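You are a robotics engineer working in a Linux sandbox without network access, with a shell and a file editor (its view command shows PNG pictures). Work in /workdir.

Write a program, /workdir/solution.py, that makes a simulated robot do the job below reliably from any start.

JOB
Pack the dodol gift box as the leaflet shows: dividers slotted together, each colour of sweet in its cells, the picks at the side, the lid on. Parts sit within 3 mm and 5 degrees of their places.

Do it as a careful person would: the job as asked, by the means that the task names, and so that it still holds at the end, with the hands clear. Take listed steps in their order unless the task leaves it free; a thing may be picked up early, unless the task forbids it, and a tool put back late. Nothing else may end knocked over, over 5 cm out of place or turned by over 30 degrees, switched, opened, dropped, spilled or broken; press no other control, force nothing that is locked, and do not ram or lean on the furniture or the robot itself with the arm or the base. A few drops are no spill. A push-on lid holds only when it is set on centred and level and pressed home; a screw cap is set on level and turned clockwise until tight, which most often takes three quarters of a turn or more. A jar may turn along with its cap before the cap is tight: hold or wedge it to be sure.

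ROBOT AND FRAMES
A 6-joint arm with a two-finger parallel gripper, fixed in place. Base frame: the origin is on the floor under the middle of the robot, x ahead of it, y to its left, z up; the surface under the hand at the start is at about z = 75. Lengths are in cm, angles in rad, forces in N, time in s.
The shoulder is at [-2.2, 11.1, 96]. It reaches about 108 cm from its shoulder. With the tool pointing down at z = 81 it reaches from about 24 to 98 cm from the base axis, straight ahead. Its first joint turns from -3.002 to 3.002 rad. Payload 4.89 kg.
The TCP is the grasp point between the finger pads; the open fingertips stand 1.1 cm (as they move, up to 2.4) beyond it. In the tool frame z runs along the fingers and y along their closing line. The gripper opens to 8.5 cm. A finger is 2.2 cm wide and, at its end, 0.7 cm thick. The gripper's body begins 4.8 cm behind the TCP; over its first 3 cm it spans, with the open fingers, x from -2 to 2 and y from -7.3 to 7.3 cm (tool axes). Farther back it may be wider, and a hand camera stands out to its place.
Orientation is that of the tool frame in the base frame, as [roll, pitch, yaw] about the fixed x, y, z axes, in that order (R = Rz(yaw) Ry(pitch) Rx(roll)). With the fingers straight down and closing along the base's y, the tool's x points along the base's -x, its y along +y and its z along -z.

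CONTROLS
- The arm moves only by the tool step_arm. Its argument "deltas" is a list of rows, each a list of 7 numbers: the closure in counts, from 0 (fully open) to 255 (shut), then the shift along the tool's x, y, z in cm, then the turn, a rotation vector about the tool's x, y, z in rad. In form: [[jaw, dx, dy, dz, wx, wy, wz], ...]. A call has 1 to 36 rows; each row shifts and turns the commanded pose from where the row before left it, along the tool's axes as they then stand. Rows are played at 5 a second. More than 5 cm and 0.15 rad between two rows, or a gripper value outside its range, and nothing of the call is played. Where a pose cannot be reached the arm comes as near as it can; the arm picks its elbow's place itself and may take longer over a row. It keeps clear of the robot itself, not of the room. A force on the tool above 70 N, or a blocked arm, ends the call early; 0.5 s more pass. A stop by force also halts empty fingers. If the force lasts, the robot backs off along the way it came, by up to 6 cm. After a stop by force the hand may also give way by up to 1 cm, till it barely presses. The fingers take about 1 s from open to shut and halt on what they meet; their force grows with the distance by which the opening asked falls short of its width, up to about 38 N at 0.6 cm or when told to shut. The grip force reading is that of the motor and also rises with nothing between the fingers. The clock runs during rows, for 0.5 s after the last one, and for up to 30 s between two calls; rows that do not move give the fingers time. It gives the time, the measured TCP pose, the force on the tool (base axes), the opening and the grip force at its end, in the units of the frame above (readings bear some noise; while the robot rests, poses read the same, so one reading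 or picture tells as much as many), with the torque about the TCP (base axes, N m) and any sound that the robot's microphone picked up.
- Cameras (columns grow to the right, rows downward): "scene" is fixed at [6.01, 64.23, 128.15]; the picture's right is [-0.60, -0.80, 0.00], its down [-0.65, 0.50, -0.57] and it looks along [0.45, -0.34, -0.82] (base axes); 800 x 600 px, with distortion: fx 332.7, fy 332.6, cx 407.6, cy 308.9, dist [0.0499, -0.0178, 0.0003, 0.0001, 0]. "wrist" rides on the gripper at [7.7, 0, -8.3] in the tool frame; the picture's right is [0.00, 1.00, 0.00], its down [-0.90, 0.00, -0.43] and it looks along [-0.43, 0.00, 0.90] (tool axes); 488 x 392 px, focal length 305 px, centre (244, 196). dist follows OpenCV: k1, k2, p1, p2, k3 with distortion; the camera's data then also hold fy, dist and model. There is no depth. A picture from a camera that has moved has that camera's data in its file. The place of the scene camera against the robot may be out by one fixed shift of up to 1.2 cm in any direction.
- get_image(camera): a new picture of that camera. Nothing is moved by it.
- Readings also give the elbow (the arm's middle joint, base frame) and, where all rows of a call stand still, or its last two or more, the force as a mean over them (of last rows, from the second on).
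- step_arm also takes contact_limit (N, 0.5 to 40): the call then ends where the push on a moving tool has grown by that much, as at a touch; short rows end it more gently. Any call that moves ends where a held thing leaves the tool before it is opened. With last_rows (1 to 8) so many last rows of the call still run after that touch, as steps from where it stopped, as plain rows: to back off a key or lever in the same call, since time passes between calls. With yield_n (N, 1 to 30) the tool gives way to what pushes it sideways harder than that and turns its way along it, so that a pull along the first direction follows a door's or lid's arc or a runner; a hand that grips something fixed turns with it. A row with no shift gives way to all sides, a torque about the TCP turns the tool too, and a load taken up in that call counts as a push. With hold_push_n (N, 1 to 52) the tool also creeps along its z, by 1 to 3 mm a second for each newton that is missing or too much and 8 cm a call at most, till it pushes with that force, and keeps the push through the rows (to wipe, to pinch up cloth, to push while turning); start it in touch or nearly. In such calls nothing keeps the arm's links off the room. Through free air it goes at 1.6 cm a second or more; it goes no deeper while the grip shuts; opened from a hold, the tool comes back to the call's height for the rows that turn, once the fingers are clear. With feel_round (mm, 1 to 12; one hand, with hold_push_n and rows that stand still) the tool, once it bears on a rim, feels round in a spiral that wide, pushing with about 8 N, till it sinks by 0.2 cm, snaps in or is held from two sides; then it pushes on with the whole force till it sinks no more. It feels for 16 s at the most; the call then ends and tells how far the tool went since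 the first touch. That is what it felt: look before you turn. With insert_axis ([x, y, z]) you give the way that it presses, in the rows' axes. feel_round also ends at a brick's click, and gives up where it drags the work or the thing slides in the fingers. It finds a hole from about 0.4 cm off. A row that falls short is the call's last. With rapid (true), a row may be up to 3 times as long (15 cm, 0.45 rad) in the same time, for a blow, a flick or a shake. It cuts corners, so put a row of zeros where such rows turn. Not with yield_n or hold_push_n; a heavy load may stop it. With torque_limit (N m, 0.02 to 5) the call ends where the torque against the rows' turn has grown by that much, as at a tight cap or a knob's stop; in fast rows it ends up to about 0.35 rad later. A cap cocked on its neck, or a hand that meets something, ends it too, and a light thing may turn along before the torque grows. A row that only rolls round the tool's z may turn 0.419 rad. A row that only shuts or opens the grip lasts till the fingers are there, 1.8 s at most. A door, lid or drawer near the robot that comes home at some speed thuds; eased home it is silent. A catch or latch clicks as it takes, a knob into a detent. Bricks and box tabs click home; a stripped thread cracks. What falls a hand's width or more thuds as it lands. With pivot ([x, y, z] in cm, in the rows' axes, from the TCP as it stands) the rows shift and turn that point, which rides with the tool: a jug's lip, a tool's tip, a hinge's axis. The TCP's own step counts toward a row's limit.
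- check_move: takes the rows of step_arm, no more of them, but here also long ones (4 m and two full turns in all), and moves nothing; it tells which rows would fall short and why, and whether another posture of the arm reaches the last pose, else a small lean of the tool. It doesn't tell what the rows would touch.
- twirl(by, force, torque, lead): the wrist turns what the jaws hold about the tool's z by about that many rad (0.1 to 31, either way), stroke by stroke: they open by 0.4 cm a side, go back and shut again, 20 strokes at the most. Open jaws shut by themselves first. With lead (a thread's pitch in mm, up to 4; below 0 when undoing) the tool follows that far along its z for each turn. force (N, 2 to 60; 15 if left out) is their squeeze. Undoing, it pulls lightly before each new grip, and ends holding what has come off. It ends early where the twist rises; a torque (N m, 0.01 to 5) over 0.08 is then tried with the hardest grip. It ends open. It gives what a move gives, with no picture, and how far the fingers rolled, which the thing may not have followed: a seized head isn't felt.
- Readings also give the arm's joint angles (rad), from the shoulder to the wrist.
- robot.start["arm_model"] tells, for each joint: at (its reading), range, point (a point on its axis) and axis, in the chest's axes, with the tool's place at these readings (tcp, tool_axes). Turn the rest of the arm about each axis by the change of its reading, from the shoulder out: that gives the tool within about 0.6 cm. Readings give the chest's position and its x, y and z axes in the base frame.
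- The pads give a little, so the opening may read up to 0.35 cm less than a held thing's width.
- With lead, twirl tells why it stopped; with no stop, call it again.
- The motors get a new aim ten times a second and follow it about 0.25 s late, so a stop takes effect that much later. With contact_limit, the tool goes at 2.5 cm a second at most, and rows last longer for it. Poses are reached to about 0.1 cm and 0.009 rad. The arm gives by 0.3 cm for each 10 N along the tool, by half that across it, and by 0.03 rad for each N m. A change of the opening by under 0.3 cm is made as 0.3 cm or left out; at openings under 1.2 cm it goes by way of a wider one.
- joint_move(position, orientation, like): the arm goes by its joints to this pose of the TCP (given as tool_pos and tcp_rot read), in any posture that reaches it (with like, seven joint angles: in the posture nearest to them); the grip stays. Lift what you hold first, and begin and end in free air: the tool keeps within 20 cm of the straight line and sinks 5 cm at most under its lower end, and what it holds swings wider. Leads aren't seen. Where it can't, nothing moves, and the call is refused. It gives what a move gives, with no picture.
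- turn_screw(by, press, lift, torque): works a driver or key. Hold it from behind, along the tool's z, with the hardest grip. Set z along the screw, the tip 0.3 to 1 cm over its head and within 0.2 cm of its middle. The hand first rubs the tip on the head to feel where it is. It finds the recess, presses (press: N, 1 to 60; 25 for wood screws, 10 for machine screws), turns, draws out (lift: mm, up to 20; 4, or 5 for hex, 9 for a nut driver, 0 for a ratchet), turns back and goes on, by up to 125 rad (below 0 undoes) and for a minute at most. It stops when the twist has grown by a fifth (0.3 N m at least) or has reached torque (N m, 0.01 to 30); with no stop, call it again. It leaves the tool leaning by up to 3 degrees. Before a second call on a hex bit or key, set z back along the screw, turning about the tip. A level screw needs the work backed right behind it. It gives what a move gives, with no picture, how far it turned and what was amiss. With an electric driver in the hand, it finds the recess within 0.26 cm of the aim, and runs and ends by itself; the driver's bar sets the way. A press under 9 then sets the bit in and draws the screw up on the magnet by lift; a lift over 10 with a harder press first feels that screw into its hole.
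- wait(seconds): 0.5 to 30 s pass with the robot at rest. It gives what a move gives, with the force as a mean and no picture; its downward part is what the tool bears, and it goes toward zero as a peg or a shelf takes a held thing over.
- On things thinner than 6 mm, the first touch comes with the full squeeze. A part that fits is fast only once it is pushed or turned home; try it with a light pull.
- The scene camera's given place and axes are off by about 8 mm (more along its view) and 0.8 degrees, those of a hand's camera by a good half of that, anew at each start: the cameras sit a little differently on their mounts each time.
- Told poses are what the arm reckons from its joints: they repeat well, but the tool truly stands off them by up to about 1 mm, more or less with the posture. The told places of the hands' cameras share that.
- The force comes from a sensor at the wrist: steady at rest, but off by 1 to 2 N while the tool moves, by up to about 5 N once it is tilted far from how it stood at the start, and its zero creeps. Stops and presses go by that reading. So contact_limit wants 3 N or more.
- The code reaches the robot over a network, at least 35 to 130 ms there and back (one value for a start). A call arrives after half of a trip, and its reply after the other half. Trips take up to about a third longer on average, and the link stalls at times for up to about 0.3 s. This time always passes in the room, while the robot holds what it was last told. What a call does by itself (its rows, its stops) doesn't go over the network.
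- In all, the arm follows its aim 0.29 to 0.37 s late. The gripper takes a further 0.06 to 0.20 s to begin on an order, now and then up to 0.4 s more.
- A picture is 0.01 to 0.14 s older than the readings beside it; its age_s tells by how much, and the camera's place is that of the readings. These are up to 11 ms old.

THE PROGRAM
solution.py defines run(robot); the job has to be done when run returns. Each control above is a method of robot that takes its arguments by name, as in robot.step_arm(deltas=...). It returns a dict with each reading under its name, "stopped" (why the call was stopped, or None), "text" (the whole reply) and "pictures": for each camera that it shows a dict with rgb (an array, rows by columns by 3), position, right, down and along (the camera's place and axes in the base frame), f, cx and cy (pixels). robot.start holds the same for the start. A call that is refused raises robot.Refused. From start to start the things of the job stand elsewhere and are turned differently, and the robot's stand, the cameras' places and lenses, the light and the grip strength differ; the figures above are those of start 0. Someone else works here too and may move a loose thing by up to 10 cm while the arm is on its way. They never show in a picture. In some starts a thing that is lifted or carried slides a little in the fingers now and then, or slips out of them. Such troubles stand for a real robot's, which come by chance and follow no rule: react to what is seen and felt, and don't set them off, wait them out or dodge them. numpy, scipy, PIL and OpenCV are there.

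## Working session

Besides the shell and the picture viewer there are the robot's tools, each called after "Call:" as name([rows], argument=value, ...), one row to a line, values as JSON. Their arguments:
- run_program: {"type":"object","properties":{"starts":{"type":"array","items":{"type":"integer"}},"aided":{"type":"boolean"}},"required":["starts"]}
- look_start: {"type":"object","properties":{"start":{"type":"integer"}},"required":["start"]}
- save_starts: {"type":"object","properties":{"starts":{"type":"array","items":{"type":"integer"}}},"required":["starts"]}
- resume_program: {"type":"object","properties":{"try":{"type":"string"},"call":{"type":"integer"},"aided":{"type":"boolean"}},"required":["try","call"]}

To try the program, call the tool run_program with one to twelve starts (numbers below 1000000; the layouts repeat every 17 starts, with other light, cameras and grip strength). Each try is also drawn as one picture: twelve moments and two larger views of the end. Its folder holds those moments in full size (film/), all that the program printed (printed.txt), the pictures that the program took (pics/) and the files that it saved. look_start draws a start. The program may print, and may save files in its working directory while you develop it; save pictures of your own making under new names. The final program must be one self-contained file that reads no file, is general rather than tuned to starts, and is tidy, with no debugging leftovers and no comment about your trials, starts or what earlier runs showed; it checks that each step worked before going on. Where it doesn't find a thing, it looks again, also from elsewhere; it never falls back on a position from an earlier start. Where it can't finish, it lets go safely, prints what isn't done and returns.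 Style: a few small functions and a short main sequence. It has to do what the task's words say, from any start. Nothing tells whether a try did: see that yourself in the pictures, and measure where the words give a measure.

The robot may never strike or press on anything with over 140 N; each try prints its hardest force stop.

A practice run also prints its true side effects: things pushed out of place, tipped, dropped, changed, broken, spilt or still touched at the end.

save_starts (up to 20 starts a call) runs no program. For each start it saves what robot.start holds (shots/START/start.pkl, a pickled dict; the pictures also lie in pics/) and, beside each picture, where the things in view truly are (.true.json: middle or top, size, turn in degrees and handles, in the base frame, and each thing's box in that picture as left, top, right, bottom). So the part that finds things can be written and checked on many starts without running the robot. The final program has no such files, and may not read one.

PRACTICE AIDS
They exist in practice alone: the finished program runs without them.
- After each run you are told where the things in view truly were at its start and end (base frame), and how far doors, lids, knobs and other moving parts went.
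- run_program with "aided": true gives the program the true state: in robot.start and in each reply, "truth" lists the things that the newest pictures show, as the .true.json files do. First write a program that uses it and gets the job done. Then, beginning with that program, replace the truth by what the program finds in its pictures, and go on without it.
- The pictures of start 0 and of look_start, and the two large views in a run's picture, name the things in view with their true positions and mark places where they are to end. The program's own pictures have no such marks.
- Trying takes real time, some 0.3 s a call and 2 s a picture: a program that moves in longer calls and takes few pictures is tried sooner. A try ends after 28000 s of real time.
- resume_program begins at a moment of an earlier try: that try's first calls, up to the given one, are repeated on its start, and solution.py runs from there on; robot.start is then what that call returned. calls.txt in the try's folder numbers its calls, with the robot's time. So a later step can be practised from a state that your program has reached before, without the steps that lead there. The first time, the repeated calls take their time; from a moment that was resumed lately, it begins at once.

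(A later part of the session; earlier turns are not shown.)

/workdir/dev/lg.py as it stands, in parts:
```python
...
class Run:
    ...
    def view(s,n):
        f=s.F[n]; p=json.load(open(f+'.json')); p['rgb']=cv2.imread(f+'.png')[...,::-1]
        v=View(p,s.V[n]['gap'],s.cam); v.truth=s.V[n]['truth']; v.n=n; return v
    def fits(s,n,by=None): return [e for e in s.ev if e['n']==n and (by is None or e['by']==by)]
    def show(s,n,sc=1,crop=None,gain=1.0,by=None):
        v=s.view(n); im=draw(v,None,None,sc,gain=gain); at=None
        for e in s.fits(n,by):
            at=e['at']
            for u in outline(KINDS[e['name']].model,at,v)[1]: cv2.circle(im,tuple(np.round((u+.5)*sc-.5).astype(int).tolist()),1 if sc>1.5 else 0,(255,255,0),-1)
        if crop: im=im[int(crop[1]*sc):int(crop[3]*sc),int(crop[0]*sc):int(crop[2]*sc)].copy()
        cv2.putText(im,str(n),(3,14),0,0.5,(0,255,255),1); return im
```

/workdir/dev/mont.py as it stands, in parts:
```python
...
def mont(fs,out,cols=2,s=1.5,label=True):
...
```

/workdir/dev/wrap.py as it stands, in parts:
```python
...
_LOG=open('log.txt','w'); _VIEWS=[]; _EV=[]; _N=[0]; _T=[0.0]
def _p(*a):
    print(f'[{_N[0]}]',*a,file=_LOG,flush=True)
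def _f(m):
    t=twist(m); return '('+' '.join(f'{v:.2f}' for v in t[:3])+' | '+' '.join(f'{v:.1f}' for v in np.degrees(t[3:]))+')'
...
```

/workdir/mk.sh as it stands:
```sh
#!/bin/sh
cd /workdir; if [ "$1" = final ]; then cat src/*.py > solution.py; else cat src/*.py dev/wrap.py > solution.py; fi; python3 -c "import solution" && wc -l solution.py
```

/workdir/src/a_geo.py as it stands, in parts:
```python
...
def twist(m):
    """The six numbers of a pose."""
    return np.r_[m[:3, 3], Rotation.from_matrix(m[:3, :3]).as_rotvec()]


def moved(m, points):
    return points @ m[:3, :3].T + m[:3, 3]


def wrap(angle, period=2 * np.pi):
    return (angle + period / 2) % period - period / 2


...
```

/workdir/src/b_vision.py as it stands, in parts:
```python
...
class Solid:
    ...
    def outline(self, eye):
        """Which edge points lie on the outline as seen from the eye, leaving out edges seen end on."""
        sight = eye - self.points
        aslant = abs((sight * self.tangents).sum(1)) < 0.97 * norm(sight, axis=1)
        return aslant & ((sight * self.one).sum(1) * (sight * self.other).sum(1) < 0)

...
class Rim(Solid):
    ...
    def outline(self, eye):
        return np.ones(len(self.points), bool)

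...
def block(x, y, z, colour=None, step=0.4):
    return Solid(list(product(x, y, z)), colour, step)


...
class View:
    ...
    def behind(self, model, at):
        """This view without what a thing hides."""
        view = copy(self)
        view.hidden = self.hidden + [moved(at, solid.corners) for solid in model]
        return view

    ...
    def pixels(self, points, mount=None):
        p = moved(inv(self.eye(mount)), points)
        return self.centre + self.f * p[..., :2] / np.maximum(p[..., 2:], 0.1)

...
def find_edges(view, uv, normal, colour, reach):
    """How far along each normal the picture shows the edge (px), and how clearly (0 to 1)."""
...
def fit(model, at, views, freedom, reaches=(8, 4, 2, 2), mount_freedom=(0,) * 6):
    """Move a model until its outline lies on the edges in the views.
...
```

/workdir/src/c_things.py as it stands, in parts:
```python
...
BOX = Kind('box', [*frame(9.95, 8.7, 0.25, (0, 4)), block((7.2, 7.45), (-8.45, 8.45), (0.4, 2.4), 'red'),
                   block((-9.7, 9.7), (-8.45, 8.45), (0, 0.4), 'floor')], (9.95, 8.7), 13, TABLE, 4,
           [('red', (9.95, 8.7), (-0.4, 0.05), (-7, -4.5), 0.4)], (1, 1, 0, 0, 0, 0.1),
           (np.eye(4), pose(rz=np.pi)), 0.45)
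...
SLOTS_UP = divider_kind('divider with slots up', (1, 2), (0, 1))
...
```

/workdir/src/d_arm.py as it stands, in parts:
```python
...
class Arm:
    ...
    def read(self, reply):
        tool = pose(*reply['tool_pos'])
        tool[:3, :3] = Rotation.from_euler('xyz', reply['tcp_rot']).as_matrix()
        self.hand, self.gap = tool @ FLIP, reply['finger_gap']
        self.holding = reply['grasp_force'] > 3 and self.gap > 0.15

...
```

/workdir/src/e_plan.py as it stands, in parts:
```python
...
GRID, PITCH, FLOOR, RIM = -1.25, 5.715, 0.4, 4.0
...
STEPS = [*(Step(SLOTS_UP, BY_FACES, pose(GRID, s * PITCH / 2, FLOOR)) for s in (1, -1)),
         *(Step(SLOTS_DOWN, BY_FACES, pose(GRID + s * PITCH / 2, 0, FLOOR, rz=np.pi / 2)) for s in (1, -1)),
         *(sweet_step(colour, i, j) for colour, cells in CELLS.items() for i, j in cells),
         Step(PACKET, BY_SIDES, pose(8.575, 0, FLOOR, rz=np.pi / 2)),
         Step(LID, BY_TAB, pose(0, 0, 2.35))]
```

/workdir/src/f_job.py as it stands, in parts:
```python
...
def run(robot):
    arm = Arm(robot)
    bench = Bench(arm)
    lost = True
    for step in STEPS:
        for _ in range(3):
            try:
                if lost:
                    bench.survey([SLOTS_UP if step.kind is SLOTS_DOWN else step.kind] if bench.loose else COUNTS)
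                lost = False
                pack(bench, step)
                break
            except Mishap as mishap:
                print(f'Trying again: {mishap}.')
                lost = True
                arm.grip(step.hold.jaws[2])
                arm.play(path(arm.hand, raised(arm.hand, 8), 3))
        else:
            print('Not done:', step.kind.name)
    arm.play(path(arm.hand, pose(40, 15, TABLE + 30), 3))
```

Call:
run_program(starts=[1,2,3,4,5,6,7,8], aided=true)

```text
start 1: the program ran to its end; ended at 1603 s after 992 calls; force stops 0; side effects: none; picture: runs/012_start1/film.png
truly, at the start (base frame, cm): red gift box middle [60.8, 13.2, 77.0], turned -173.0 degrees; slotted card divider middle [47.5, 44.2, 76.8], turned -91.0 degrees; slotted card divider middle [51.5, 44.1, 76.8], turned -91.0 degrees; slotted card divider middle [55.5, 44.0, 76.8], turned -91.0 degrees; slotted card divider middle [59.5, 43.9, 76.8], turned -91.0 degrees; brown soursop sweet middle [74.3, 54.4, 77.3], turned 58.0 degrees; brown soursop sweet middle [67.0, 58.6, 76.9], turned -64.0 degrees; brown soursop sweet middle [53.1, -5.5, 77.3], turned -112.0 degrees; green pandan sweet middle [71.5, 41.7, 77.3], turned -29.0 degrees; green pandan sweet middle [64.3, 48.2, 77.3], turned 123.0 degrees; green pandan sweet middle [43.7, -17.1, 77.3], turned -172.0 degrees; purple yam sweet middle [73.5, 33.3, 77.3], turned -130.0 degrees; purple yam sweet middle [64.7, 35.3, 77.3], turned 144.0 degrees; purple yam sweet middle [46.8, -28.8, 77.1], turned -113.0 degrees; bamboo pick packet middle [42.9, -4.9, 76.2], turned 97.0 degrees; window lid middle [64.4, -17.7, 77.9], turned -101.0 degrees
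truly, at the end (base frame, cm): red gift box middle [59.6, 12.9, 77.0], turned -173.0 degrees; slotted card divider middle [61.2, 10.3, 76.4], turned -173.0 degrees; slotted card divider middle [60.5, 15.9, 76.4], turned -173.0 degrees; slotted card divider middle [58.1, 12.7, 76.4], turned -83.0 degrees; slotted card divider middle [63.7, 13.4, 76.4], turned -83.0 degrees; brown soursop sweet middle [54.3, 18.0, 76.9], turned 65.0 degrees; brown soursop sweet middle [60.7, 13.0, 76.9], turned -50.0 degrees; brown soursop sweet middle [67.2, 8.0, 76.9], turned -171.0 degrees; green pandan sweet middle [65.9, 19.5, 76.9], turned -52.0 degrees; green pandan sweet middle [55.0, 12.3, 76.9], turned -172.0 degrees; green pandan sweet middle [61.3, 7.4, 76.9], turned -50.0 degrees; purple yam sweet middle [60.1, 18.7, 76.9], turned -50.0 degrees; purple yam sweet middle [66.7, 13.7, 76.9], turned 67.0 degrees; purple yam sweet middle [55.8, 6.5, 76.9], turned -173.0 degrees; bamboo pick packet middle [51.1, 11.9, 76.2], turned -84.0 degrees; window lid middle [59.7, 12.9, 79.5], turned 7.0 degrees
Trying again: the divider with slots down does not go in.
Trying again: the divider with slots down does not go in.
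Trying again: no divider with slots down was found.
Not done: divider with slots down
Trying again: the brown sweet does not sit right.
Trying again: the fingers met something beside the brown sweet.
Trying again: the fingers met something beside the brown sweet.
Not done: brown sweet
Trying again: a move was stopped.

start 2: the program ran to its end; ended at 2460 s after 1606 calls; force stops 0; side effects: none; picture: runs/012_start2/film.png
truly, at the start (base frame, cm): red gift box middle [68.0, 15.9, 77.0], turned 4.0 degrees; slotted card divider middle [61.5, 43.7, 76.8], turned -90.0 degrees; slotted card divider middle [65.5, 43.7, 76.8], turned -90.0 degrees; slotted card divider middle [69.5, 43.7, 76.8], turned -90.0 degrees; slotted card divider middle [73.5, 43.7, 76.8], turned -90.0 degrees; brown soursop sweet middle [86.0, 52.2, 77.3], turned -90.0 degrees; brown soursop sweet middle [79.0, 52.2, 77.3], turned 51.0 degrees; brown soursop sweet middle [66.0, -7.7, 77.3], turned -168.0 degrees; green pandan sweet middle [87.8, 41.5, 77.3], turned -2.0 degrees; green pandan sweet middle [79.0, 43.7, 77.3], turned 98.0 degrees; green pandan sweet middle [54.0, -12.2, 76.5], turned -41.0 degrees; purple yam sweet middle [86.0, 35.2, 77.3], turned 4.0 degrees; purple yam sweet middle [77.0, 29.0, 76.9], turned 113.0 degrees; purple yam sweet middle [67.0, -25.8, 77.3], turned 93.0 degrees; bamboo pick packet middle [45.4, -10.4, 75.8], turned 67.0 degrees; window lid middle [80.0, -16.2, 77.9], turned -90.0 degrees
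truly, at the end (base frame, cm): red gift box middle [68.0, 14.5, 77.0], turned 6.0 degrees; slotted card divider middle [66.5, 17.2, 76.4], turned -174.0 degrees; slotted card divider middle [67.1, 11.6, 76.4], turned -174.0 degrees; slotted card divider middle [69.6, 14.8, 76.4], turned -84.0 degrees; slotted card divider middle [70.1, 15.0, 78.3], turned -89.0 degrees; brown soursop sweet middle [86.0, 52.2, 77.3], turned -90.0 degrees; brown soursop sweet middle [66.8, 14.7, 76.9], turned 136.0 degrees; brown soursop sweet middle [60.5, 19.4, 76.9], turned 129.0 degrees; green pandan sweet middle [87.8, 41.5, 77.3], turned -2.0 degrees; green pandan sweet middle [79.0, 43.7, 77.3], turned 98.0 degrees; green pandan sweet middle [66.0, 20.2, 76.9], turned 130.0 degrees; purple yam sweet middle [61.1, 13.8, 76.9], turned 9.0 degrees; purple yam sweet middle [67.4, 8.6, 76.9], turned -116.0 degrees; purple yam sweet middle [72.9, 20.7, 77.4], turned 40.0 degrees; bamboo pick packet middle [76.4, 15.6, 76.2], turned 96.0 degrees; window lid middle [68.1, 14.5, 79.7], turned 6.0 degrees
Trying again: the divider with slots down does not go in.
Trying again: the divider with slots down does not go in.
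Trying again: no divider with slots down was found.
Not done: divider with slots down
Trying again: no divider with slots down was found.
Trying again: it is out of reach.
Trying again: no divider with slots down was found.
Not done: divider with slots down
Trying again: a move was stopped.
Trying again: the fingers met something beside the brown sweet.
Trying again: the fingers met something beside the brown sweet.
Not done: brown sweet
Trying again: the fingers met something beside the brown sweet.
Trying again: the fingers met something beside the brown sweet.
Trying again: the fingers met something beside the brown sweet.
Not done: brown sweet
Trying again: the green sweet does not go in.
Trying again: the fingers met something beside the green sweet.
Trying again: the fingers met something beside the green sweet.
Not done: green sweet
Trying again: the fingers met something beside the green sweet.
Trying again: the fingers met something beside the green sweet.
Trying again: the fingers met something beside the green sweet.
Not done: green sweet
Trying again: the fingers met something beside the green sweet.
Trying again: the fingers met something beside the green sweet.
Trying again: the fingers met something beside the green sweet.
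Not done: green sweet
Trying again: the purple sweet does not go in.
Trying again: the purple sweet does not go in.
Trying again: the purple sweet does not go in.
Not done: purple sweet
Trying again: no purple sweet was found.

start 3: the program ran to its end; ended at 3573 s after 2404 calls; force stops 0; side effects: none; picture: runs/012_start3/film.png
truly, at the start (base frame, cm): red gift box middle [75.8, 5.9, 77.0], turned 180.0 degrees; slotted card divider middle [56.5, 38.7, 76.8], turned -90.0 degrees; slotted card divider middle [60.5, 38.7, 76.8], turned -90.0 degrees; slotted card divider middle [64.5, 38.7, 76.8], turned -90.0 degrees; slotted card divider middle [68.5, 38.7, 76.8], turned -90.0 degrees; brown soursop sweet middle [82.5, 51.4, 77.3], turned -91.0 degrees; brown soursop sweet middle [74.0, 47.2, 77.3], turned 51.0 degrees; brown soursop sweet middle [60.8, -12.3, 77.3], turned -169.0 degrees; green pandan sweet middle [84.7, 40.5, 77.3], turned -132.0 degrees; green pandan sweet middle [77.6, 39.3, 77.3], turned -169.0 degrees; green pandan sweet middle [54.1, -18.0, 77.3], turned -107.0 degrees; purple yam sweet middle [82.9, 19.9, 76.5], turned 57.0 degrees; purple yam sweet middle [78.6, 30.2, 77.3], turned 93.0 degrees; purple yam sweet middle [54.7, -31.3, 77.3], turned -67.0 degrees; bamboo pick packet middle [51.0, -7.7, 76.2], turned -67.0 degrees; window lid middle [74.6, -21.1, 77.9], turned -91.0 degrees
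truly, at the end (base frame, cm): red gift box middle [77.4, 6.0, 77.0], turned -179.0 degrees; slotted card divider middle [78.5, 8.9, 76.4], turned -179.0 degrees; slotted card divider middle [76.4, 6.0, 77.5], turned -90.0 degrees; slotted card divider middle [81.4, 6.1, 76.4], turned -89.0 degrees; brown soursop sweet middle [73.0, 6.4, 77.4], turned -77.0 degrees; brown soursop sweet middle [80.0, 5.9, 77.4], turned -79.0 degrees; green pandan sweet middle [84.4, 40.5, 77.3], turned -132.0 degrees; green pandan sweet middle [84.3, 11.8, 76.9], turned 179.0 degrees; green pandan sweet middle [80.1, -0.2, 77.4], turned -151.0 degrees; purple yam sweet middle [81.9, 4.9, 78.3], turned 128.0 degrees; purple yam sweet middle [85.1, 6.5, 76.9], turned 59.0 degrees; purple yam sweet middle [72.9, 0.3, 76.9], turned 57.0 degrees; window lid middle [77.2, 6.0, 80.4], turned 1.0 degrees
Trying again: the divider with slots down does not go in.
Trying again: the divider with slots down does not go in.
Trying again: the divider with slots down does not go in.
Not done: divider with slots down
Trying again: the divider with slots down does not go in.
Trying again: no divider with slots down was found.
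Trying again: the fingers missed the divider with slots down.
Not done: divider with slots down
Trying again: the brown sweet does not go in.
Trying again: the brown sweet does not go in.
Trying again: the fingers met something beside the brown sweet.
Not done: brown sweet
Trying again: the fingers met something beside the brown sweet.
Trying again: the fingers met something beside the brown sweet.
Trying again: the fingers missed the brown sweet.
Not done: brown sweet
Trying again: the fingers missed the green sweet.
Trying again: the green sweet does not go in.
Trying again: the green sweet does not go in.
Not done: green sweet
Trying again: the green sweet does not go in.
Trying again: the green sweet is not in the fingers.
Trying again: the fingers missed the green sweet.
Not done: green sweet
Trying again: the purple sweet does not sit right.
Trying again: the purple sweet does not go in.
Trying again: no purple sweet was found.
Not done: purple sweet
Trying again: no purple sweet was found.
Trying again: no purple sweet was found.
Trying again: no purple sweet was found.
Not done: purple sweet
Trying again: the packet of picks does not sit right.
Trying again: the fingers met something beside the packet of picks.
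Trying again: the fingers met something beside the packet of picks.
Not done: packet of picks
Trying again: the lid does not go in.
Trying again: the lid does not go in.
Trying again: the lid does not go in.
Not done: lid

start 4: the program ran to its end; ended at 949 s after 548 calls; force stops 0; side effects: none; picture: runs/012_start4/film.png
truly, at the start (base frame, cm): red gift box middle [72.7, 26.4, 77.0], turned 27.0 degrees; slotted card divider middle [56.5, 58.7, 76.8], turned -90.0 degrees; slotted card divider middle [60.5, 58.7, 76.8], turned -90.0 degrees; slotted card divider middle [64.5, 58.7, 76.8], turned -90.0 degrees; slotted card divider middle [68.5, 58.7, 76.8], turned -90.0 degrees; brown soursop sweet middle [82.1, 66.1, 77.3], turned 89.0 degrees; brown soursop sweet middle [73.8, 71.7, 77.3], turned 97.0 degrees; brown soursop sweet middle [59.6, 8.8, 77.3], turned -102.0 degrees; green pandan sweet middle [82.4, 57.2, 77.3], turned -87.0 degrees; green pandan sweet middle [74.0, 58.7, 77.3], turned 98.0 degrees; green pandan sweet middle [60.4, -2.6, 77.3], turned -118.0 degrees; purple yam sweet middle [84.0, 46.4, 77.3], turned -111.0 degrees; purple yam sweet middle [73.5, 42.8, 76.5], turned 9.0 degrees; purple yam sweet middle [53.4, -15.7, 77.1], turned -114.0 degrees; bamboo pick packet middle [51.3, -2.4, 76.3], turned 121.0 degrees; window lid middle [78.5, -10.1, 77.8], turned 159.0 degrees
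truly, at the end (base frame, cm): red gift box middle [72.6, 26.4, 77.0], turned 27.0 degrees; slotted card divider middle [70.2, 28.3, 76.4], turned -153.0 degrees; slotted card divider middle [72.8, 23.3, 76.4], turned -153.0 degrees; slotted card divider middle [74.0, 27.1, 76.4], turned 117.0 degrees; slotted card divider middle [69.0, 24.5, 76.4], turned 117.0 degrees; brown soursop sweet middle [79.1, 23.3, 76.9], turned 29.0 degrees; brown soursop sweet middle [71.4, 25.8, 76.9], turned 28.0 degrees; brown soursop sweet middle [63.8, 28.3, 76.9], turned -96.0 degrees; green pandan sweet middle [69.1, 18.2, 76.9], turned -94.0 degrees; green pandan sweet middle [76.6, 28.5, 76.9], turned 29.0 degrees; green pandan sweet middle [68.9, 30.9, 76.9], turned 150.0 degrees; purple yam sweet middle [74.0, 20.6, 76.9], turned 150.0 degrees; purple yam sweet middle [66.5, 23.2, 76.9], turned 28.0 degrees; purple yam sweet middle [74.0, 33.7, 76.9], turned 27.0 degrees; bamboo pick packet middle [80.1, 30.2, 76.2], turned 117.0 degrees; window lid middle [72.6, 26.4, 79.5], turned -153.0 degrees

start 5: the program ran to its end; ended at 1750 s after 1098 calls; force stops 0; side effects: none; picture: runs/012_start5/film.png
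truly, at the start (base frame, cm): red gift box middle [53.3, 20.2, 77.0], turned 117.0 degrees; slotted card divider middle [47.0, 52.4, 76.8], turned -91.0 degrees; slotted card divider middle [51.0, 52.4, 76.8], turned -91.0 degrees; slotted card divider middle [55.0, 52.3, 76.8], turned -91.0 degrees; slotted card divider middle [59.0, 52.3, 76.8], turned -91.0 degrees; brown soursop sweet middle [71.6, 60.6, 77.3], turned -91.0 degrees; brown soursop sweet middle [64.6, 60.7, 77.3], turned 50.0 degrees; brown soursop sweet middle [52.7, -0.7, 77.3], turned -163.0 degrees; green pandan sweet middle [72.4, 54.3, 77.3], turned -144.0 degrees; green pandan sweet middle [64.8, 50.8, 77.3], turned 86.0 degrees; green pandan sweet middle [51.3, -11.6, 77.3], turned -122.0 degrees; purple yam sweet middle [70.0, 23.0, 76.5], turned -25.0 degrees; purple yam sweet middle [64.2, 37.8, 77.0], turned 106.0 degrees; purple yam sweet middle [38.0, -16.6, 76.5], turned -121.0 degrees; bamboo pick packet middle [40.9, -3.8, 76.3], turned 126.0 degrees; window lid middle [65.3, -11.9, 77.9], turned -91.0 degrees
truly, at the end (base frame, cm): red gift box middle [53.0, 20.2, 77.0], turned 120.0 degrees; slotted card divider middle [51.1, 17.7, 76.4], turned 120.0 degrees; slotted card divider middle [56.1, 20.6, 76.4], turned 120.0 degrees; slotted card divider middle [52.2, 21.6, 76.4], turned -150.0 degrees; slotted card divider middle [55.1, 16.7, 76.4], turned -150.0 degrees; brown soursop sweet middle [55.7, 27.1, 76.9], turned -116.0 degrees; brown soursop sweet middle [53.6, 19.1, 76.9], turned -2.0 degrees; brown soursop sweet middle [51.6, 11.4, 76.9], turned -116.0 degrees; green pandan sweet middle [61.4, 16.9, 76.9], turned 117.0 degrees; green pandan sweet middle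 [50.8, 24.0, 76.9], turned 121.0 degrees; green pandan sweet middle [48.7, 16.3, 76.9], turned -116.0 degrees; purple yam sweet middle [70.0, 23.0, 76.5], turned -25.0 degrees; purple yam sweet middle [64.0, 37.8, 77.0], turned 107.0 degrees; purple yam sweet middle [45.7, 21.3, 76.9], turned -112.0 degrees; bamboo pick packet middle [48.7, 27.7, 76.2], turned -150.0 degrees; window lid middle [53.0, 20.1, 79.5], turned -60.0 degrees
Trying again: the divider with slots up does not go in.
Trying again: no divider with slots up was found.
Trying again: the divider with slots up does not go in.
Not done: divider with slots up
Trying again: the fingers missed the green sweet.
Trying again: the purple sweet is not to be seen in the fingers.
Trying again: the fingers met something beside the purple sweet.
Trying again: the fingers met something beside the purple sweet.
Not done: purple sweet
Trying again: the fingers met something beside the purple sweet.
Trying again: the fingers met something beside the purple sweet.
Trying again: the fingers met something beside the purple sweet.
Not done: purple sweet
Trying again: the fingers met something beside the purple sweet.
Trying again: the fingers met something beside the purple sweet.
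Trying again: the fingers met something beside the purple sweet.
Not done: purple sweet

start 6: the program ran to its end; ended at 3283 s after 2163 calls; force stops 0; side effects: none; picture: runs/012_start6/film.png
truly, at the start (base frame, cm): red gift box middle [74.3, 27.0, 77.0], turned -103.0 degrees; slotted card divider middle [56.5, 58.7, 76.8], turned -90.0 degrees; slotted card divider middle [60.5, 58.7, 76.8], turned -90.0 degrees; slotted card divider middle [64.5, 58.7, 76.8], turned -90.0 degrees; slotted card divider middle [68.5, 58.7, 76.8], turned -90.0 degrees; brown soursop sweet middle [79.6, 69.8, 77.3], turned 76.0 degrees; brown soursop sweet middle [72.1, 69.9, 77.3], turned 83.0 degrees; brown soursop sweet middle [59.0, 11.4, 77.3], turned -156.0 degrees; green pandan sweet middle [80.8, 61.1, 77.3], turned 78.0 degrees; green pandan sweet middle [71.8, 63.1, 77.3], turned 90.0 degrees; green pandan sweet middle [54.9, 3.6, 77.3], turned 73.0 degrees; purple yam sweet middle [77.1, 43.1, 76.5], turned 149.0 degrees; purple yam sweet middle [74.0, 50.2, 77.3], turned 145.0 degrees; purple yam sweet middle [59.9, -15.5, 77.0], turned 103.0 degrees; bamboo pick packet middle [40.7, 5.0, 75.8], turned -174.0 degrees; window lid middle [75.0, -1.2, 77.9], turned -90.0 degrees
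truly, at the end (base frame, cm): red gift box middle [82.0, 24.7, 77.0], turned -90.0 degrees; slotted card divider middle [82.2, 29.4, 75.8], turned 163.0 degrees; slotted card divider middle [80.8, 25.9, 75.5], turned -90.0 degrees; slotted card divider middle [79.3, 30.4, 78.1], turned 65.0 degrees; slotted card divider middle [80.9, 27.6, 76.4], turned 47.0 degrees; brown soursop sweet middle [79.8, 69.8, 77.3], turned 76.0 degrees; brown soursop sweet middle [77.0, 19.4, 76.9], turned 36.0 degrees; brown soursop sweet middle [87.7, 31.5, 76.9], turned -87.0 degrees; green pandan sweet middle [86.4, 25.5, 77.4], turned -11.0 degrees; green pandan sweet middle [82.9, 20.2, 77.1], turned 33.0 degrees; green pandan sweet middle [87.1, 22.7, 76.9], turned 34.0 degrees; purple yam sweet middle [77.1, 43.1, 76.5], turned 149.0 degrees; purple yam sweet middle [74.2, 50.2, 77.3], turned 145.0 degrees; purple yam sweet middle [59.9, -15.5, 77.0], turned 103.0 degrees; bamboo pick packet middle [82.1, 16.1, 76.2], turned 180.0 degrees; window lid middle [82.1, 24.5, 80.6], turned 90.0 degrees
Trying again: the divider with slots up does not go in.
Trying again: the divider with slots up does not go in.
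Trying again: no divider with slots up was found.
Not done: divider with slots up
Trying again: no divider with slots up was found.
Trying again: no divider with slots up was found.
Trying again: no divider with slots up was found.
Not done: divider with slots up
Trying again: the divider with slots down does not go in.
Trying again: the divider with slots down does not go in.
Trying again: no divider with slots down was found.
Not done: divider with slots down
Trying again: it is out of reach.
Trying again: the divider with slots down does not go in.
Trying again: the divider with slots down is no longer there.
Not done: divider with slots down
Trying again: a move was stopped.
Trying again: a move was stopped.
Trying again: the fingers missed the brown sweet.
Not done: brown sweet
Trying again: the green sweet does not go in.
Trying again: the green sweet does not go in.
Trying again: the green sweet is not in the fingers.
Not done: green sweet
Trying again: the fingers met something beside the green sweet.
Trying again: the green sweet does not sit right.
Trying again: the fingers met something beside the green sweet.
Not done: green sweet
Trying again: the fingers missed the green sweet.
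Trying again: the fingers missed the green sweet.
Trying again: the fingers missed the green sweet.
Not done: green sweet
Trying again: a move was stopped.
Trying again: a move was stopped.
Trying again: a move was stopped.
Not done: purple sweet
Trying again: a move was stopped.
Trying again: a move was stopped.
Trying again: a move was stopped.
Not done: purple sweet
Trying again: a move was stopped.
Trying again: a move was stopped.
Trying again: a move was stopped.
Not done: purple sweet
Trying again: the box is not where it was.
Trying again: the lid does not go in.
Trying again: the lid does not go in.
Not done: lid

start 7: the program ran to its end; ended at 2965 s after 1925 calls; force stops 0; side effects: none; picture: runs/012_start7/film.png
truly, at the start (base frame, cm): red gift box middle [70.4, 28.9, 77.0], turned -85.0 degrees; slotted card divider middle [56.5, 58.7, 76.8], turned -90.0 degrees; slotted card divider middle [60.5, 58.7, 76.8], turned -90.0 degrees; slotted card divider middle [64.5, 58.7, 76.8], turned -90.0 degrees; slotted card divider middle [68.5, 58.7, 76.8], turned -90.0 degrees; brown soursop sweet middle [83.2, 65.7, 77.3], turned 60.0 degrees; brown soursop sweet middle [76.2, 69.5, 77.3], turned 166.0 degrees; brown soursop sweet middle [59.5, 11.4, 77.3], turned 145.0 degrees; green pandan sweet middle [84.3, 57.7, 77.3], turned -168.0 degrees; green pandan sweet middle [74.0, 58.7, 77.3], turned 98.0 degrees; green pandan sweet middle [59.1, -6.9, 77.3], turned -17.0 degrees; purple yam sweet middle [78.7, 47.2, 77.3], turned -145.0 degrees; purple yam sweet middle [72.4, 44.0, 77.0], turned -74.0 degrees; purple yam sweet middle [61.0, -14.3, 77.3], turned -21.0 degrees; bamboo pick packet middle [47.5, 4.8, 75.8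], turned -126.0 degrees; window lid middle [76.3, 0.9, 77.9], turned -94.0 degrees
truly, at the end (base frame, cm): red gift box middle [69.6, 30.6, 77.0], turned -85.0 degrees; slotted card divider middle [72.3, 32.2, 76.4], turned -84.0 degrees; slotted card divider middle [66.5, 30.3, 77.5], turned -87.0 degrees; slotted card divider middle [69.2, 35.5, 77.8], turned -176.0 degrees; slotted card divider middle [69.7, 29.2, 78.2], turned -176.0 degrees; brown soursop sweet middle [83.2, 65.7, 77.3], turned 60.0 degrees; brown soursop sweet middle [69.4, 31.7, 76.9], turned 148.0 degrees; brown soursop sweet middle [74.7, 38.1, 76.9], turned 154.0 degrees; green pandan sweet middle [84.3, 57.7, 77.3], turned -168.0 degrees; green pandan sweet middle [69.9, 25.8, 76.9], turned 40.0 degrees; green pandan sweet middle [75.2, 32.3, 76.9], turned 37.0 degrees; purple yam sweet middle [70.8, 27.2, 78.1], turned 33.0 degrees; purple yam sweet middle [73.6, 26.7, 78.9], turned 80.0 degrees; bamboo pick packet middle [71.5, 23.1, 79.4], turned -169.0 degrees; window lid middle [69.6, 31.0, 80.9], turned -85.0 degrees; gift box parts board middle [69.7, -1.0, 75.4], turned -91.0 degrees
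Trying again: the divider with slots up does not go in.
Trying again: the divider with slots up does not go in.
Trying again: the divider with slots up does not go in.
Not done: divider with slots up
Trying again: the divider with slots down does not go in.
Trying again: the divider with slots down does not go in.
Trying again: no divider with slots down was found.
Not done: divider with slots down
Trying again: the divider with slots down does not go in.
Trying again: no divider with slots down was found.
Trying again: no divider with slots down was found.
Not done: divider with slots down
Trying again: the brown sweet does not go in.
Trying again: the fingers met something beside the brown sweet.
Trying again: the fingers met something beside the brown sweet.
Not done: brown sweet
Trying again: the fingers met something beside the brown sweet.
Trying again: the fingers met something beside the brown sweet.
Trying again: the fingers met something beside the brown sweet.
Not done: brown sweet
Trying again: the green sweet does not go in.
Trying again: the fingers met something beside the green sweet.
Trying again: the fingers met something beside the green sweet.
Not done: green sweet
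Trying again: the fingers met something beside the green sweet.
Trying again: the fingers met something beside the green sweet.
Trying again: the fingers met something beside the green sweet.
Not done: green sweet
Trying again: the purple sweet does not sit right.
Trying again: the purple sweet does not go in.
Trying again: the purple sweet is not to be seen in the fingers.
Not done: purple sweet
Trying again: no purple sweet was found.
Trying again: no purple sweet was found.
Trying again: no purple sweet was found.
Not done: purple sweet
Trying again: no purple sweet was found.
Trying again: no purple sweet was found.
Trying again: no purple sweet was found.
Not done: purple sweet
Trying again: the packet of picks does not sit right.
Trying again: no packet of picks was found.
Trying again: no packet of picks was found.
Not done: packet of picks
Trying again: the box is not where it was.
Trying again: the box is not to be seen.
Trying again: the box is not to be seen.
Not done: lid

start 8: the program ran to its end; ended at 1213 s after 803 calls; force stops 0; side effects: none; picture: runs/012_start8/film.png
truly, at the start (base frame, cm): red gift box middle [67.4, 19.1, 77.0], turned 158.0 degrees; slotted card divider middle [51.5, 48.7, 76.8], turned -90.0 degrees; slotted card divider middle [55.5, 48.7, 76.8], turned -90.0 degrees; slotted card divider middle [59.5, 48.7, 76.8], turned -90.0 degrees; slotted card divider middle [63.5, 48.7, 76.8], turned -90.0 degrees; brown soursop sweet middle [79.2, 62.9, 77.1], turned 125.0 degrees; brown soursop sweet middle [69.1, 63.0, 77.1], turned 13.0 degrees; brown soursop sweet middle [56.1, -1.5, 77.3], turned 17.0 degrees; green pandan sweet middle [71.0, 55.1, 77.3], turned 52.0 degrees; green pandan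 sweet middle [69.0, 48.7, 77.3], turned 98.0 degrees; green pandan sweet middle [55.7, -15.1, 77.3], turned -6.0 degrees; purple yam sweet middle [77.6, 39.8, 77.3], turned 144.0 degrees; purple yam sweet middle [69.0, 40.2, 77.3], turned 145.0 degrees; purple yam sweet middle [48.5, -24.4, 77.0], turned 122.0 degrees; bamboo pick packet middle [43.2, -4.2, 76.3], turned 171.0 degrees; window lid middle [74.3, -16.6, 77.8], turned 94.0 degrees
truly, at the end (base frame, cm): red gift box middle [67.4, 19.0, 77.0], turned 158.0 degrees; slotted card divider middle [67.4, 15.8, 76.4], turned 158.0 degrees; slotted card divider middle [69.5, 21.1, 76.4], turned 158.0 degrees; slotted card divider middle [65.9, 19.6, 76.4], turned -112.0 degrees; slotted card divider middle [71.1, 17.4, 76.4], turned -112.0 degrees; brown soursop sweet middle [79.3, 62.9, 77.1], turned 126.0 degrees; brown soursop sweet middle [65.2, 25.8, 76.9], turned 36.0 degrees; brown soursop sweet middle [71.7, 10.8, 76.9], turned -78.0 degrees; green pandan sweet middle [75.8, 21.7, 76.9], turned 36.0 degrees; green pandan sweet middle [63.2, 20.4, 76.9], turned 161.0 degrees; green pandan sweet middle [66.3, 13.2, 76.9], turned 35.0 degrees; purple yam sweet middle [70.5, 23.8, 76.9], turned 159.0 degrees; purple yam sweet middle [74.1, 16.4, 76.9], turned 39.0 degrees; purple yam sweet middle [60.9, 15.3, 76.9], turned -80.0 degrees; window lid middle [67.4, 18.9, 79.5], turned 158.0 degrees
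Trying again: a move was stopped.
Trying again: the fingers missed the brown sweet.
Trying again: the fingers missed the brown sweet.
Not done: brown sweet
Trying again: the fingers missed the brown sweet.
Trying again: a move was stopped.
Trying again: the fingers missed the green sweet.
```

```bash
cd /workdir
python3 - <<'E'
p='src/f_job.py'; s=open(p).read()
s=s.replace('''            print('Not done:', step.kind.name)
''','''            print('Not done:', ', '.join(step.kind.name for step in STEPS[len(bench.packed):]))
            break
''')
open(p,'w').write(s)
p='dev/wrap.py'; s=open(p).read()
s=s.replace("def _p(*a):\n    print(","_print=print\ndef _p(*a):\n    _print(").replace("def _f(m):","print=lambda *a:_p('PRINT',*a)\ndef _f(m):")
open(p,'w').write(s)
E
for s in 1 2 3 5 6 7; do echo "== $s $(tail -1 runs/012_start$s/log.txt) $(grep -m1 -o 'mount.*' runs/012_start$s/log.txt)"; awk '/MISHAP/{print; exit} /feel short|DONE| held /{print}' runs/012_start$s/log.txt | sed 's/divider with //; s/ F .*//; s/=*$//' | cut -c1-90 | tr '\n' ';' | sed 's/feel short/s/g; s/\[[0-9]*\] //g; s/pack DONE/\n OK/g'; echo; done
```

```text
== 1 [992] real 1537 mount (0.07 0.45 -0.62 | -0.2 0.1 -0.1)
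s 0.03 z 4.13;pick slots up held (0.75 -0.04 -3.27 | -0.1 -0.1 -179.9);s 0.10 z 3.71;
 OK slots up ;s 0.09 z 4.09;pick slots up held (0.82 -0.04 -3.30 | 0.1 0.4 -180.0);s 3.25 z 7.04;s 0.11 z 3.89;
 OK slots up ;s 0.12 z 4.22;pick slots down held (0.81 -0.04 -3.37 | -0.0 -0.1 -179.9);s 1.55 z 5.41;s 1.53 z 5.40;s 0.09 z 3.96;
 OK slots down ;s 0.08 z 4.24;pick slots down held (0.80 -0.04 -3.34 | 0.2 0.3 -179.9);s 3.18 z 7.01;s 3.05 z 6.89;s 2.75 z 6.59;s 2.52 z 6.36;s 2.43 z 6.27;s 2.38 z 6.22;MISHAP in pack the slots down does not go in;
== 2 [1606] real 2226 mount (-0.25 -0.25 -0.27 | 0.1 -0.2 0.2)
s 0.03 z 4.01;pick slots up held (0.91 -0.07 -3.35 | -0.1 0.4 -0.2);s 0.08 z 3.78;
 OK slots up ;s 0.18 z 4.09;pick slots up held (0.98 -0.04 -3.34 | -0.2 -0.3 0.2);s 0.05 z 3.83;
 OK slots up ;s 0.10 z 4.10;pick slots down held (0.98 -0.06 -3.34 | 0.0 -0.1 -0.0);s 3.28 z 7.12;s 1.43 z 5.27;s 3.76 z 7.60;s 3.79 z 7.63;s 3.65 z 7.49;s 3.56 z 7.41;MISHAP in pack the slots down does not go in;
== 3 [2404] real 3343 mount (0.27 0.15 0.35 | -0.2 0.1 0.1)
s 0.01 z 4.07;pick slots up held (0.64 0.02 -3.27 | -0.5 0.0 -179.9);s 0.10 z 3.85;
 OK slots up ;s 0.14 z 4.24;pick slots up held (0.62 0.01 -3.41 | -0.4 -0.0 -179.9);s 0.08 z 3.85;
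 OK slots up ;s 0.13 z 4.18;pick slots down held (0.58 0.00 -3.40 | 0.3 0.1 180.0);s 3.40 z 7.30;s 3.27 z 7.17;s 3.30 z 7.20;s 3.16 z 7.05;s 3.13 z 7.03;s 3.20 z 7.10;MISHAP in pack the slots down does not go in;
== 5 [1098] real 1664 mount (0.09 0.05 -0.23 | -0.3 -0.0 0.4)
s 0.15 z 4.27;pick slots up held (0.78 0.02 -3.36 | -0.2 0.3 179.9);s 3.40 z 7.26;s 0.14 z 3.95;
 OK slots up ;s 0.14 z 4.01;pick slots up held (0.71 0.01 -3.26 | -0.6 -0.0 179.7);s 3.35 z 7.12;s 2.98 z 6.74;s 2.39 z 6.16;s 1.66 z 5.42;s 1.64 z 5.41;s 1.60 z 5.37;MISHAP in pack the slots up does not go in;
== 6 [2163] real 3491 mount (-0.52 -0.20 0.39 | 0.2 0.3 0.3)
s 0.11 z 4.06;pick slots up held (1.08 -0.03 -3.33 | 0.2 0.2 179.8);s 1.69 z 5.51;s 1.45 z 5.28;s 1.64 z 5.47;s 1.65 z 5.47;s 1.64 z 5.46;s 1.46 z 5.29;MISHAP in pack the slots up does not go in;
== 7 [1925] real 2687 mount (0.12 -0.56 -0.18 | 0.1 -0.6 0.3)
s 0.10 z 4.21;pick slots up held (0.86 0.09 -3.29 | -0.3 0.0 179.6);s 1.51 z 5.30;s 0.13 z 3.74;
 OK slots up ;s 0.18 z 4.14;pick slots up held (0.99 0.08 -3.36 | 0.4 -0.2 179.6);s 3.50 z 7.36;s 3.43 z 7.28;s 3.30 z 7.15;s 1.60 z 5.45;s 3.28 z 7.13;s 3.13 z 6.98;MISHAP in pack the slots up does not go in;
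```

```bash
cd /workdir && for s in 1 2 3 4 5 6 7 8; do echo "$s $(grep -m1 'fit calibrate' runs/012_start$s/log.txt | cut -d']' -f3 | cut -c1-6) $(awk '/grip 255/{g=1} g&&/fit in_hand/{print; g=0}' runs/012_start$s/log.txt | head -3 | sed 's/.*moved//; s/ at//' | tr '\n' ' ')"; done; sed -n '/grip 255/,/MISHAP/p' runs/012_start6/log.txt | head -32 | sed 's/divider with //' | cut -c1-150
cd dev; cat > t.py <<'E'
from lg import *
def ribs():
    R=[]
    for s in (1,-1):
        for d in (1,-1):
            w=(s*2.857+d*.21,s*2.857+d*.51)
            R+=[block((-9.7,-9.25),w,(.4,2),'red',.1),block((6.75,7.2),w,(.4,2),'red',.1)]
            w=(GRID+w[0],GRID+w[1]); R+=[block(w,(8,8.45),(.4,2),'red',.1),block(w,(-8,-8.45),(.4,2),'red',.1)]
    return R
def sh(r,n,sc=2):
    v=r.view(n); im=r.show(n,sc,gain=1.3); b=r.fits(n,'track_box')[0]['at']
    for s in ribs():
        for u in v.pixels(moved(b,s.corners[s.corners[:,2]>1])): cv2.circle(im,tuple(np.round((u+.5)*sc-.5).astype(int).tolist()),1,(0,255,0),-1)
    return im
if __name__=='__main__':
    r=Run('012_start6'); ns=sorted({e['n'] for e in r.ev if e['by']=='track_box'})[:4]; print(ns)
    mont([sh(r,ns[int(sys.argv[1])],3)],'../v.png',1,1)
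E
rm -f ../v.png; python3 t.py 1
```

```text
1  0.87   (0.05 0.07 0.00 | -0.0 -0.0 -0.1)   (0.08 0.04 0.00 | 0.0 -0.0 0.3)   (-0.02 0.03 -0.00 | 0.0 -0.0 0.2)  
2  0.94   (0.12 -0.07 -0.00 | -0.0 0.0 0.2)   (0.11 -0.15 0.00 | 0.0 0.0 0.3)   (0.13 -0.06 0.00 | 0.0 0.0 -0.1)  
3  0.90   (0.16 0.04 0.00 | 0.0 0.0 0.1)   (0.12 0.04 0.00 | 0.0 0.0 0.2)   (0.17 -0.01 0.00 | 0.0 -0.0 0.2)  
4  0.91   (-0.11 0.08 0.00 | 0.0 0.0 0.1)   (-0.06 0.04 -0.00 | -0.0 -0.0 0.0)   (0.09 -0.07 0.00 | 0.0 -0.0 0.2)  
5  0.91   (0.07 0.07 0.00 | 0.0 -0.0 -0.1)   (0.06 -0.07 -0.00 | 0.0 -0.0 -0.5)   (0.07 -0.03 0.00 | 0.0 -0.0 -0.4)  
6  0.93   (-0.25 -0.00 0.00 | -0.0 0.0 -0.1)   (-0.20 -0.00 0.00 | -0.0 0.0 -0.0)   (0.23 0.01 0.00 | -0.0 0.0 -0.0)  
7  0.95   (-0.06 -0.07 0.00 | 0.0 0.0 -0.2)   (-0.05 -0.09 -0.00 | 0.0 -0.0 -0.4)   (0.11 -0.09 0.00 | -0.0 0.0 -0.2)  
8  0.90   (-0.29 0.13 0.00 | -0.0 -0.0 0.1)   (-0.26 0.17 0.00 | -0.0 0.0 0.1)   (-0.33 0.12 0.00 | 0.0 -0.0 -0.3)  
[31] grip 255 gap 0.32 15.2N t 89.7 [56.65, 57.84, 79.08]
[33]   fit in_hand slots up [33] 0.59 moved (-0.25 -0.00 0.00 | -0.0 0.0 -0.1) at 
[33] pick slots up held (1.08 -0.03 -3.33 | 0.2 0.2 179.8)
[36]   fit in_hand slots up [36] 0.65 moved (0.01 0.00 -0.00 | -0.0 -0.0 -0.1) at 
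[36]   fit track_box box [36] 0.87 moved (-0.03 0.02 0.00 | 0.0 0.0 0.1) at 
[39] settle off 0.46
[40]   fit in_hand slots up [40] 0.74 moved (0.06 -0.00 0.00 | -0.0 -0.0 -0.0) at 
[40]   fit track_box box [40] 0.71 moved (0.01 0.02 0.00 | 0.0 0.0 0.1) at 
[46] settle off 0.48
[47]   fit in_hand slots up [47] 0.75 moved (-0.01 0.00 0.00 | -0.0 0.0 -0.0) at 
[47]   fit track_box box [47] 0.79 moved (-0.01 -0.03 0.00 | 0.0 0.0 -0.1) at 
[49] settle off 0.73
[50]   fit in_hand slots up [50] 0.74 moved (0.00 0.00 -0.00 | 0.0 -0.0 0.0) at 
[50]   fit track_box box [50] 0.78 moved (0.01 0.01 0.00 | 0.0 0.0 0.1) at 
[52] settle off 0.86
[53]   fit in_hand slots up [53] 0.78 moved (0.01 -0.00 0.00 | 0.0 0.0 0.0) at 
[53]   fit track_box box [53] 0.80 moved (0.02 0.02 0.00 | 0.0 0.0 -0.2) at 
[59] settle off 0.68
[60]   STOP stopped in row 11: the force on the tool changed by as much  t 136.1 [77.29, 26.57, 80.51] F [-0.2, -0.5, 0.7] T [0.07, -0.04, 0.02] gap 0
[60] feel short 1.69 z 5.51 F [-0.2, -0.5, 0.7]
[62]   fit in_hand slots up [62] 0.78 moved (0.02 -0.00 -0.00 | -0.0 -0.0 -0.0) at 
[62]   fit track_box box [62] 0.78 moved (-0.04 0.00 0.00 | 0.0 0.0 0.0) at 
[65] settle off 0.81
[66]   fit in_hand slots up [66] 0.73 moved (-0.07 0.00 0.00 | 0.0 0.0 -0.0) at 
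[66]   fit track_box box [66] 0.78 moved (0.01 -0.01 0.00 | 0.0 0.0 -0.0) at 
[74] settle off 0.39
[75]   fit in_hand slots up [75] 0.78 moved (0.07 0.00 0.00 | 0.0 0.0 -0.0) at 
[75]   fit track_box box [75] 0.79 moved (0.02 -0.01 0.00 | 0.0 0.0 0.1) at 
[78] settle off 0.91
[79]   fit in_hand slots up [79] 0.70 moved (-0.02 0.00 0.00 | 0.0 -0.0 -0.0) at 
[79]   fit track_box box [79] 0.81 moved (-0.01 0.01 0.00 | 0.0 0.0 -0.1) at 
[87] settle off 1.41
[36, 40, 47, 50]
```

View /workdir/v.png

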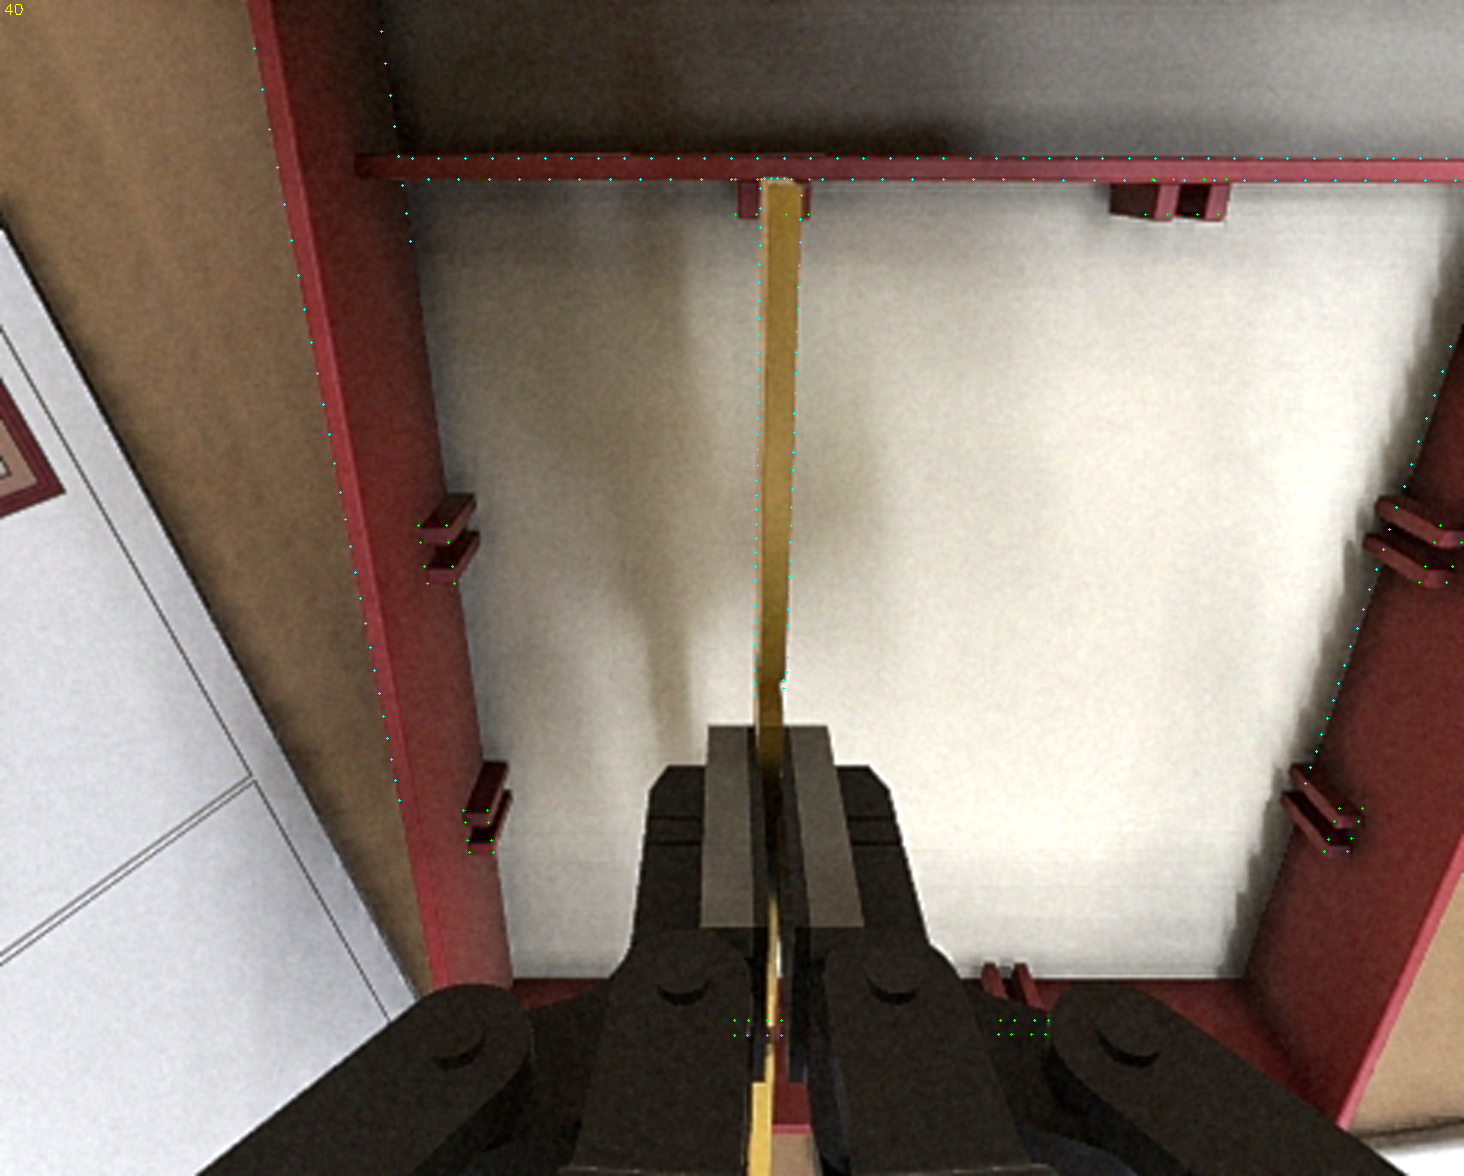

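```bash
cd /workdir/dev && cat > t13.py <<'E'
from lg import *
for s in (6,8,3):
    r=Run(f'012_start{s}'); e=[e for e in r.ev if e['by']=='calibrate'][0]; b=e['at']
    ns=e['views']+sorted({e['n'] for e in r.ev if e['by']=='track_box'})[:2]
    print(s)
    for n in ns:
        v=r.view(n)
        if n not in e['views']: v=v.behind(SLOTS_UP.model,r.fits(n,'in_hand')[0]['at'])
        at,sh=fit(BOX.model,b,[v],(1,1,1,.05,.05,.05),(8,4,2,2)); t=twist(inv(b)@at)
        R=v.hand[:3,:3].T@b[:3,:3]
        p,uv,nn,c=outline(BOX.model,at,v); o,w=find_edges(v,uv,nn,c,2)
        g=lambda m:(o[m&(w>.7)].mean().round(2) if (m&(w>.7)).any() else None)
        red=c=='red'
        print('  ',n,round(sh,2),'hand-frame shift',(R@t[:3]).round(2),'mrad',(R@t[3:]*1000).round(1),'rms',o[w>.7].std().round(2),'z4',g(red&(p[:,2]>3.9)),'z0',g(red&(p[:,2]<.1)),'part',g(red&(abs(p[:,2]-2.4)<.01)),'pfoot',g(red&(abs(p[:,2]-.4)<.01)),'floor',g(c=='floor'))
E
python3 t13.py
```

```text
6
   15 0.92 hand-frame shift [-0.03 -0.   -0.02] mrad [7.4 0.4 0.8] rms 0.5 z4 -0.04 z0 None part 0.27 pfoot 0.44 floor None
   17 0.97 hand-frame shift [-0.01  0.01  0.01] mrad [-1.   0.3 -0.5] rms 0.29 z4 0.02 z0 None part -0.0 pfoot 0.04 floor None
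   19 0.96 hand-frame shift [0.   0.   0.01] mrad [ 0.2 -0.8  0. ] rms 0.33 z4 -0.07 z0 None part -0.01 pfoot -0.12 floor None
   21 0.93 hand-frame shift [ 0.   -0.02 -0.04] mrad [10.7  5.   1.3] rms 0.54 z4 -0.06 z0 None part 0.23 pfoot -0.02 floor None
   36 0.9 hand-frame shift [ 0.03 -0.01  0.07] mrad [-10.3   1.1   0.9] rms 0.63 z4 -0.01 z0 None part 0.21 pfoot 0.48 floor -0.21
   40 0.83 hand-frame shift [-0.   -0.03 -0.  ] mrad [ 8.7 15.6  0.7] rms 0.68 z4 0.13 z0 None part 0.17 pfoot 0.28 floor -0.55
8
   15 0.96 hand-frame shift [-0.    0.    0.01] mrad [ 0.4 -3.9 -0. ] rms 0.26 z4 -0.05 z0 None part 0.01 pfoot -0.12 floor None
   17 0.92 hand-frame shift [ 0.01 -0.   -0.  ] mrad [ 9.9 -1.2  2.6] rms 0.64 z4 -0.04 z0 None part 0.1 pfoot -0.96 floor None
   19 0.95 hand-frame shift [ 0.02 -0.01 -0.01] mrad [0.7 8.6 0.5] rms 0.3 z4 0.01 z0 None part 0.07 pfoot 0.09 floor -0.37
   21 0.91 hand-frame shift [ 0.01 -0.01 -0.01] mrad [-0.7 -1.2  0.5] rms 0.7 z4 -0.08 z0 None part 0.12 pfoot -1.44 floor None
   36 0.91 hand-frame shift [-0.02 -0.04  0.02] mrad [ 4.1 -2.7  0.4] rms 0.4 z4 -0.0 z0 None part 0.34 pfoot None floor -0.06
   40 0.89 hand-frame shift [ 0.   -0.04  0.02] mrad [2.3 2.2 0.6] rms 0.47 z4 0.05 z0 None part 0.4 pfoot 0.25 floor -0.16
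3
   15 0.93 hand-frame shift [ 0.02 -0.01  0.01] mrad [-7.7 -3.5 -0.1] rms 0.45 z4 0.11 z0 None part 0.01 pfoot 0.54 floor None
   17 0.92 hand-frame shift [ 0.   -0.   -0.01] mrad [ 1.  -0.7  0.2] rms 0.42 z4 -0.04 z0 None part 0.16 pfoot 0.78 floor None
   19 0.91 hand-frame shift [ 0.  0. -0.] mrad [-2.1 -1.9 -0.2] rms 0.43 z4 -0.05 z0 None part 0.14 pfoot 1.05 floor 0.04
   21 0.92 hand-frame shift [ 0.    0.   -0.03] mrad [-5.4 -7.6 -1. ] rms 0.41 z4 -0.15 z0 None part -0.0 pfoot -0.75 floor None
   36 0.91 hand-frame shift [-0.03  0.    0.02] mrad [-1.2 -3.3 -1.3] rms 0.46 z4 0.01 z0 None part 0.21 pfoot 0.4 floor -0.09
   38 0.88 hand-frame shift [ 0.   -0.03 -0.01] mrad [ 8.8 -5.3 -0.3] rms 0.55 z4 0.05 z0 None part 0.25 pfoot 0.56 floor -0.01
```

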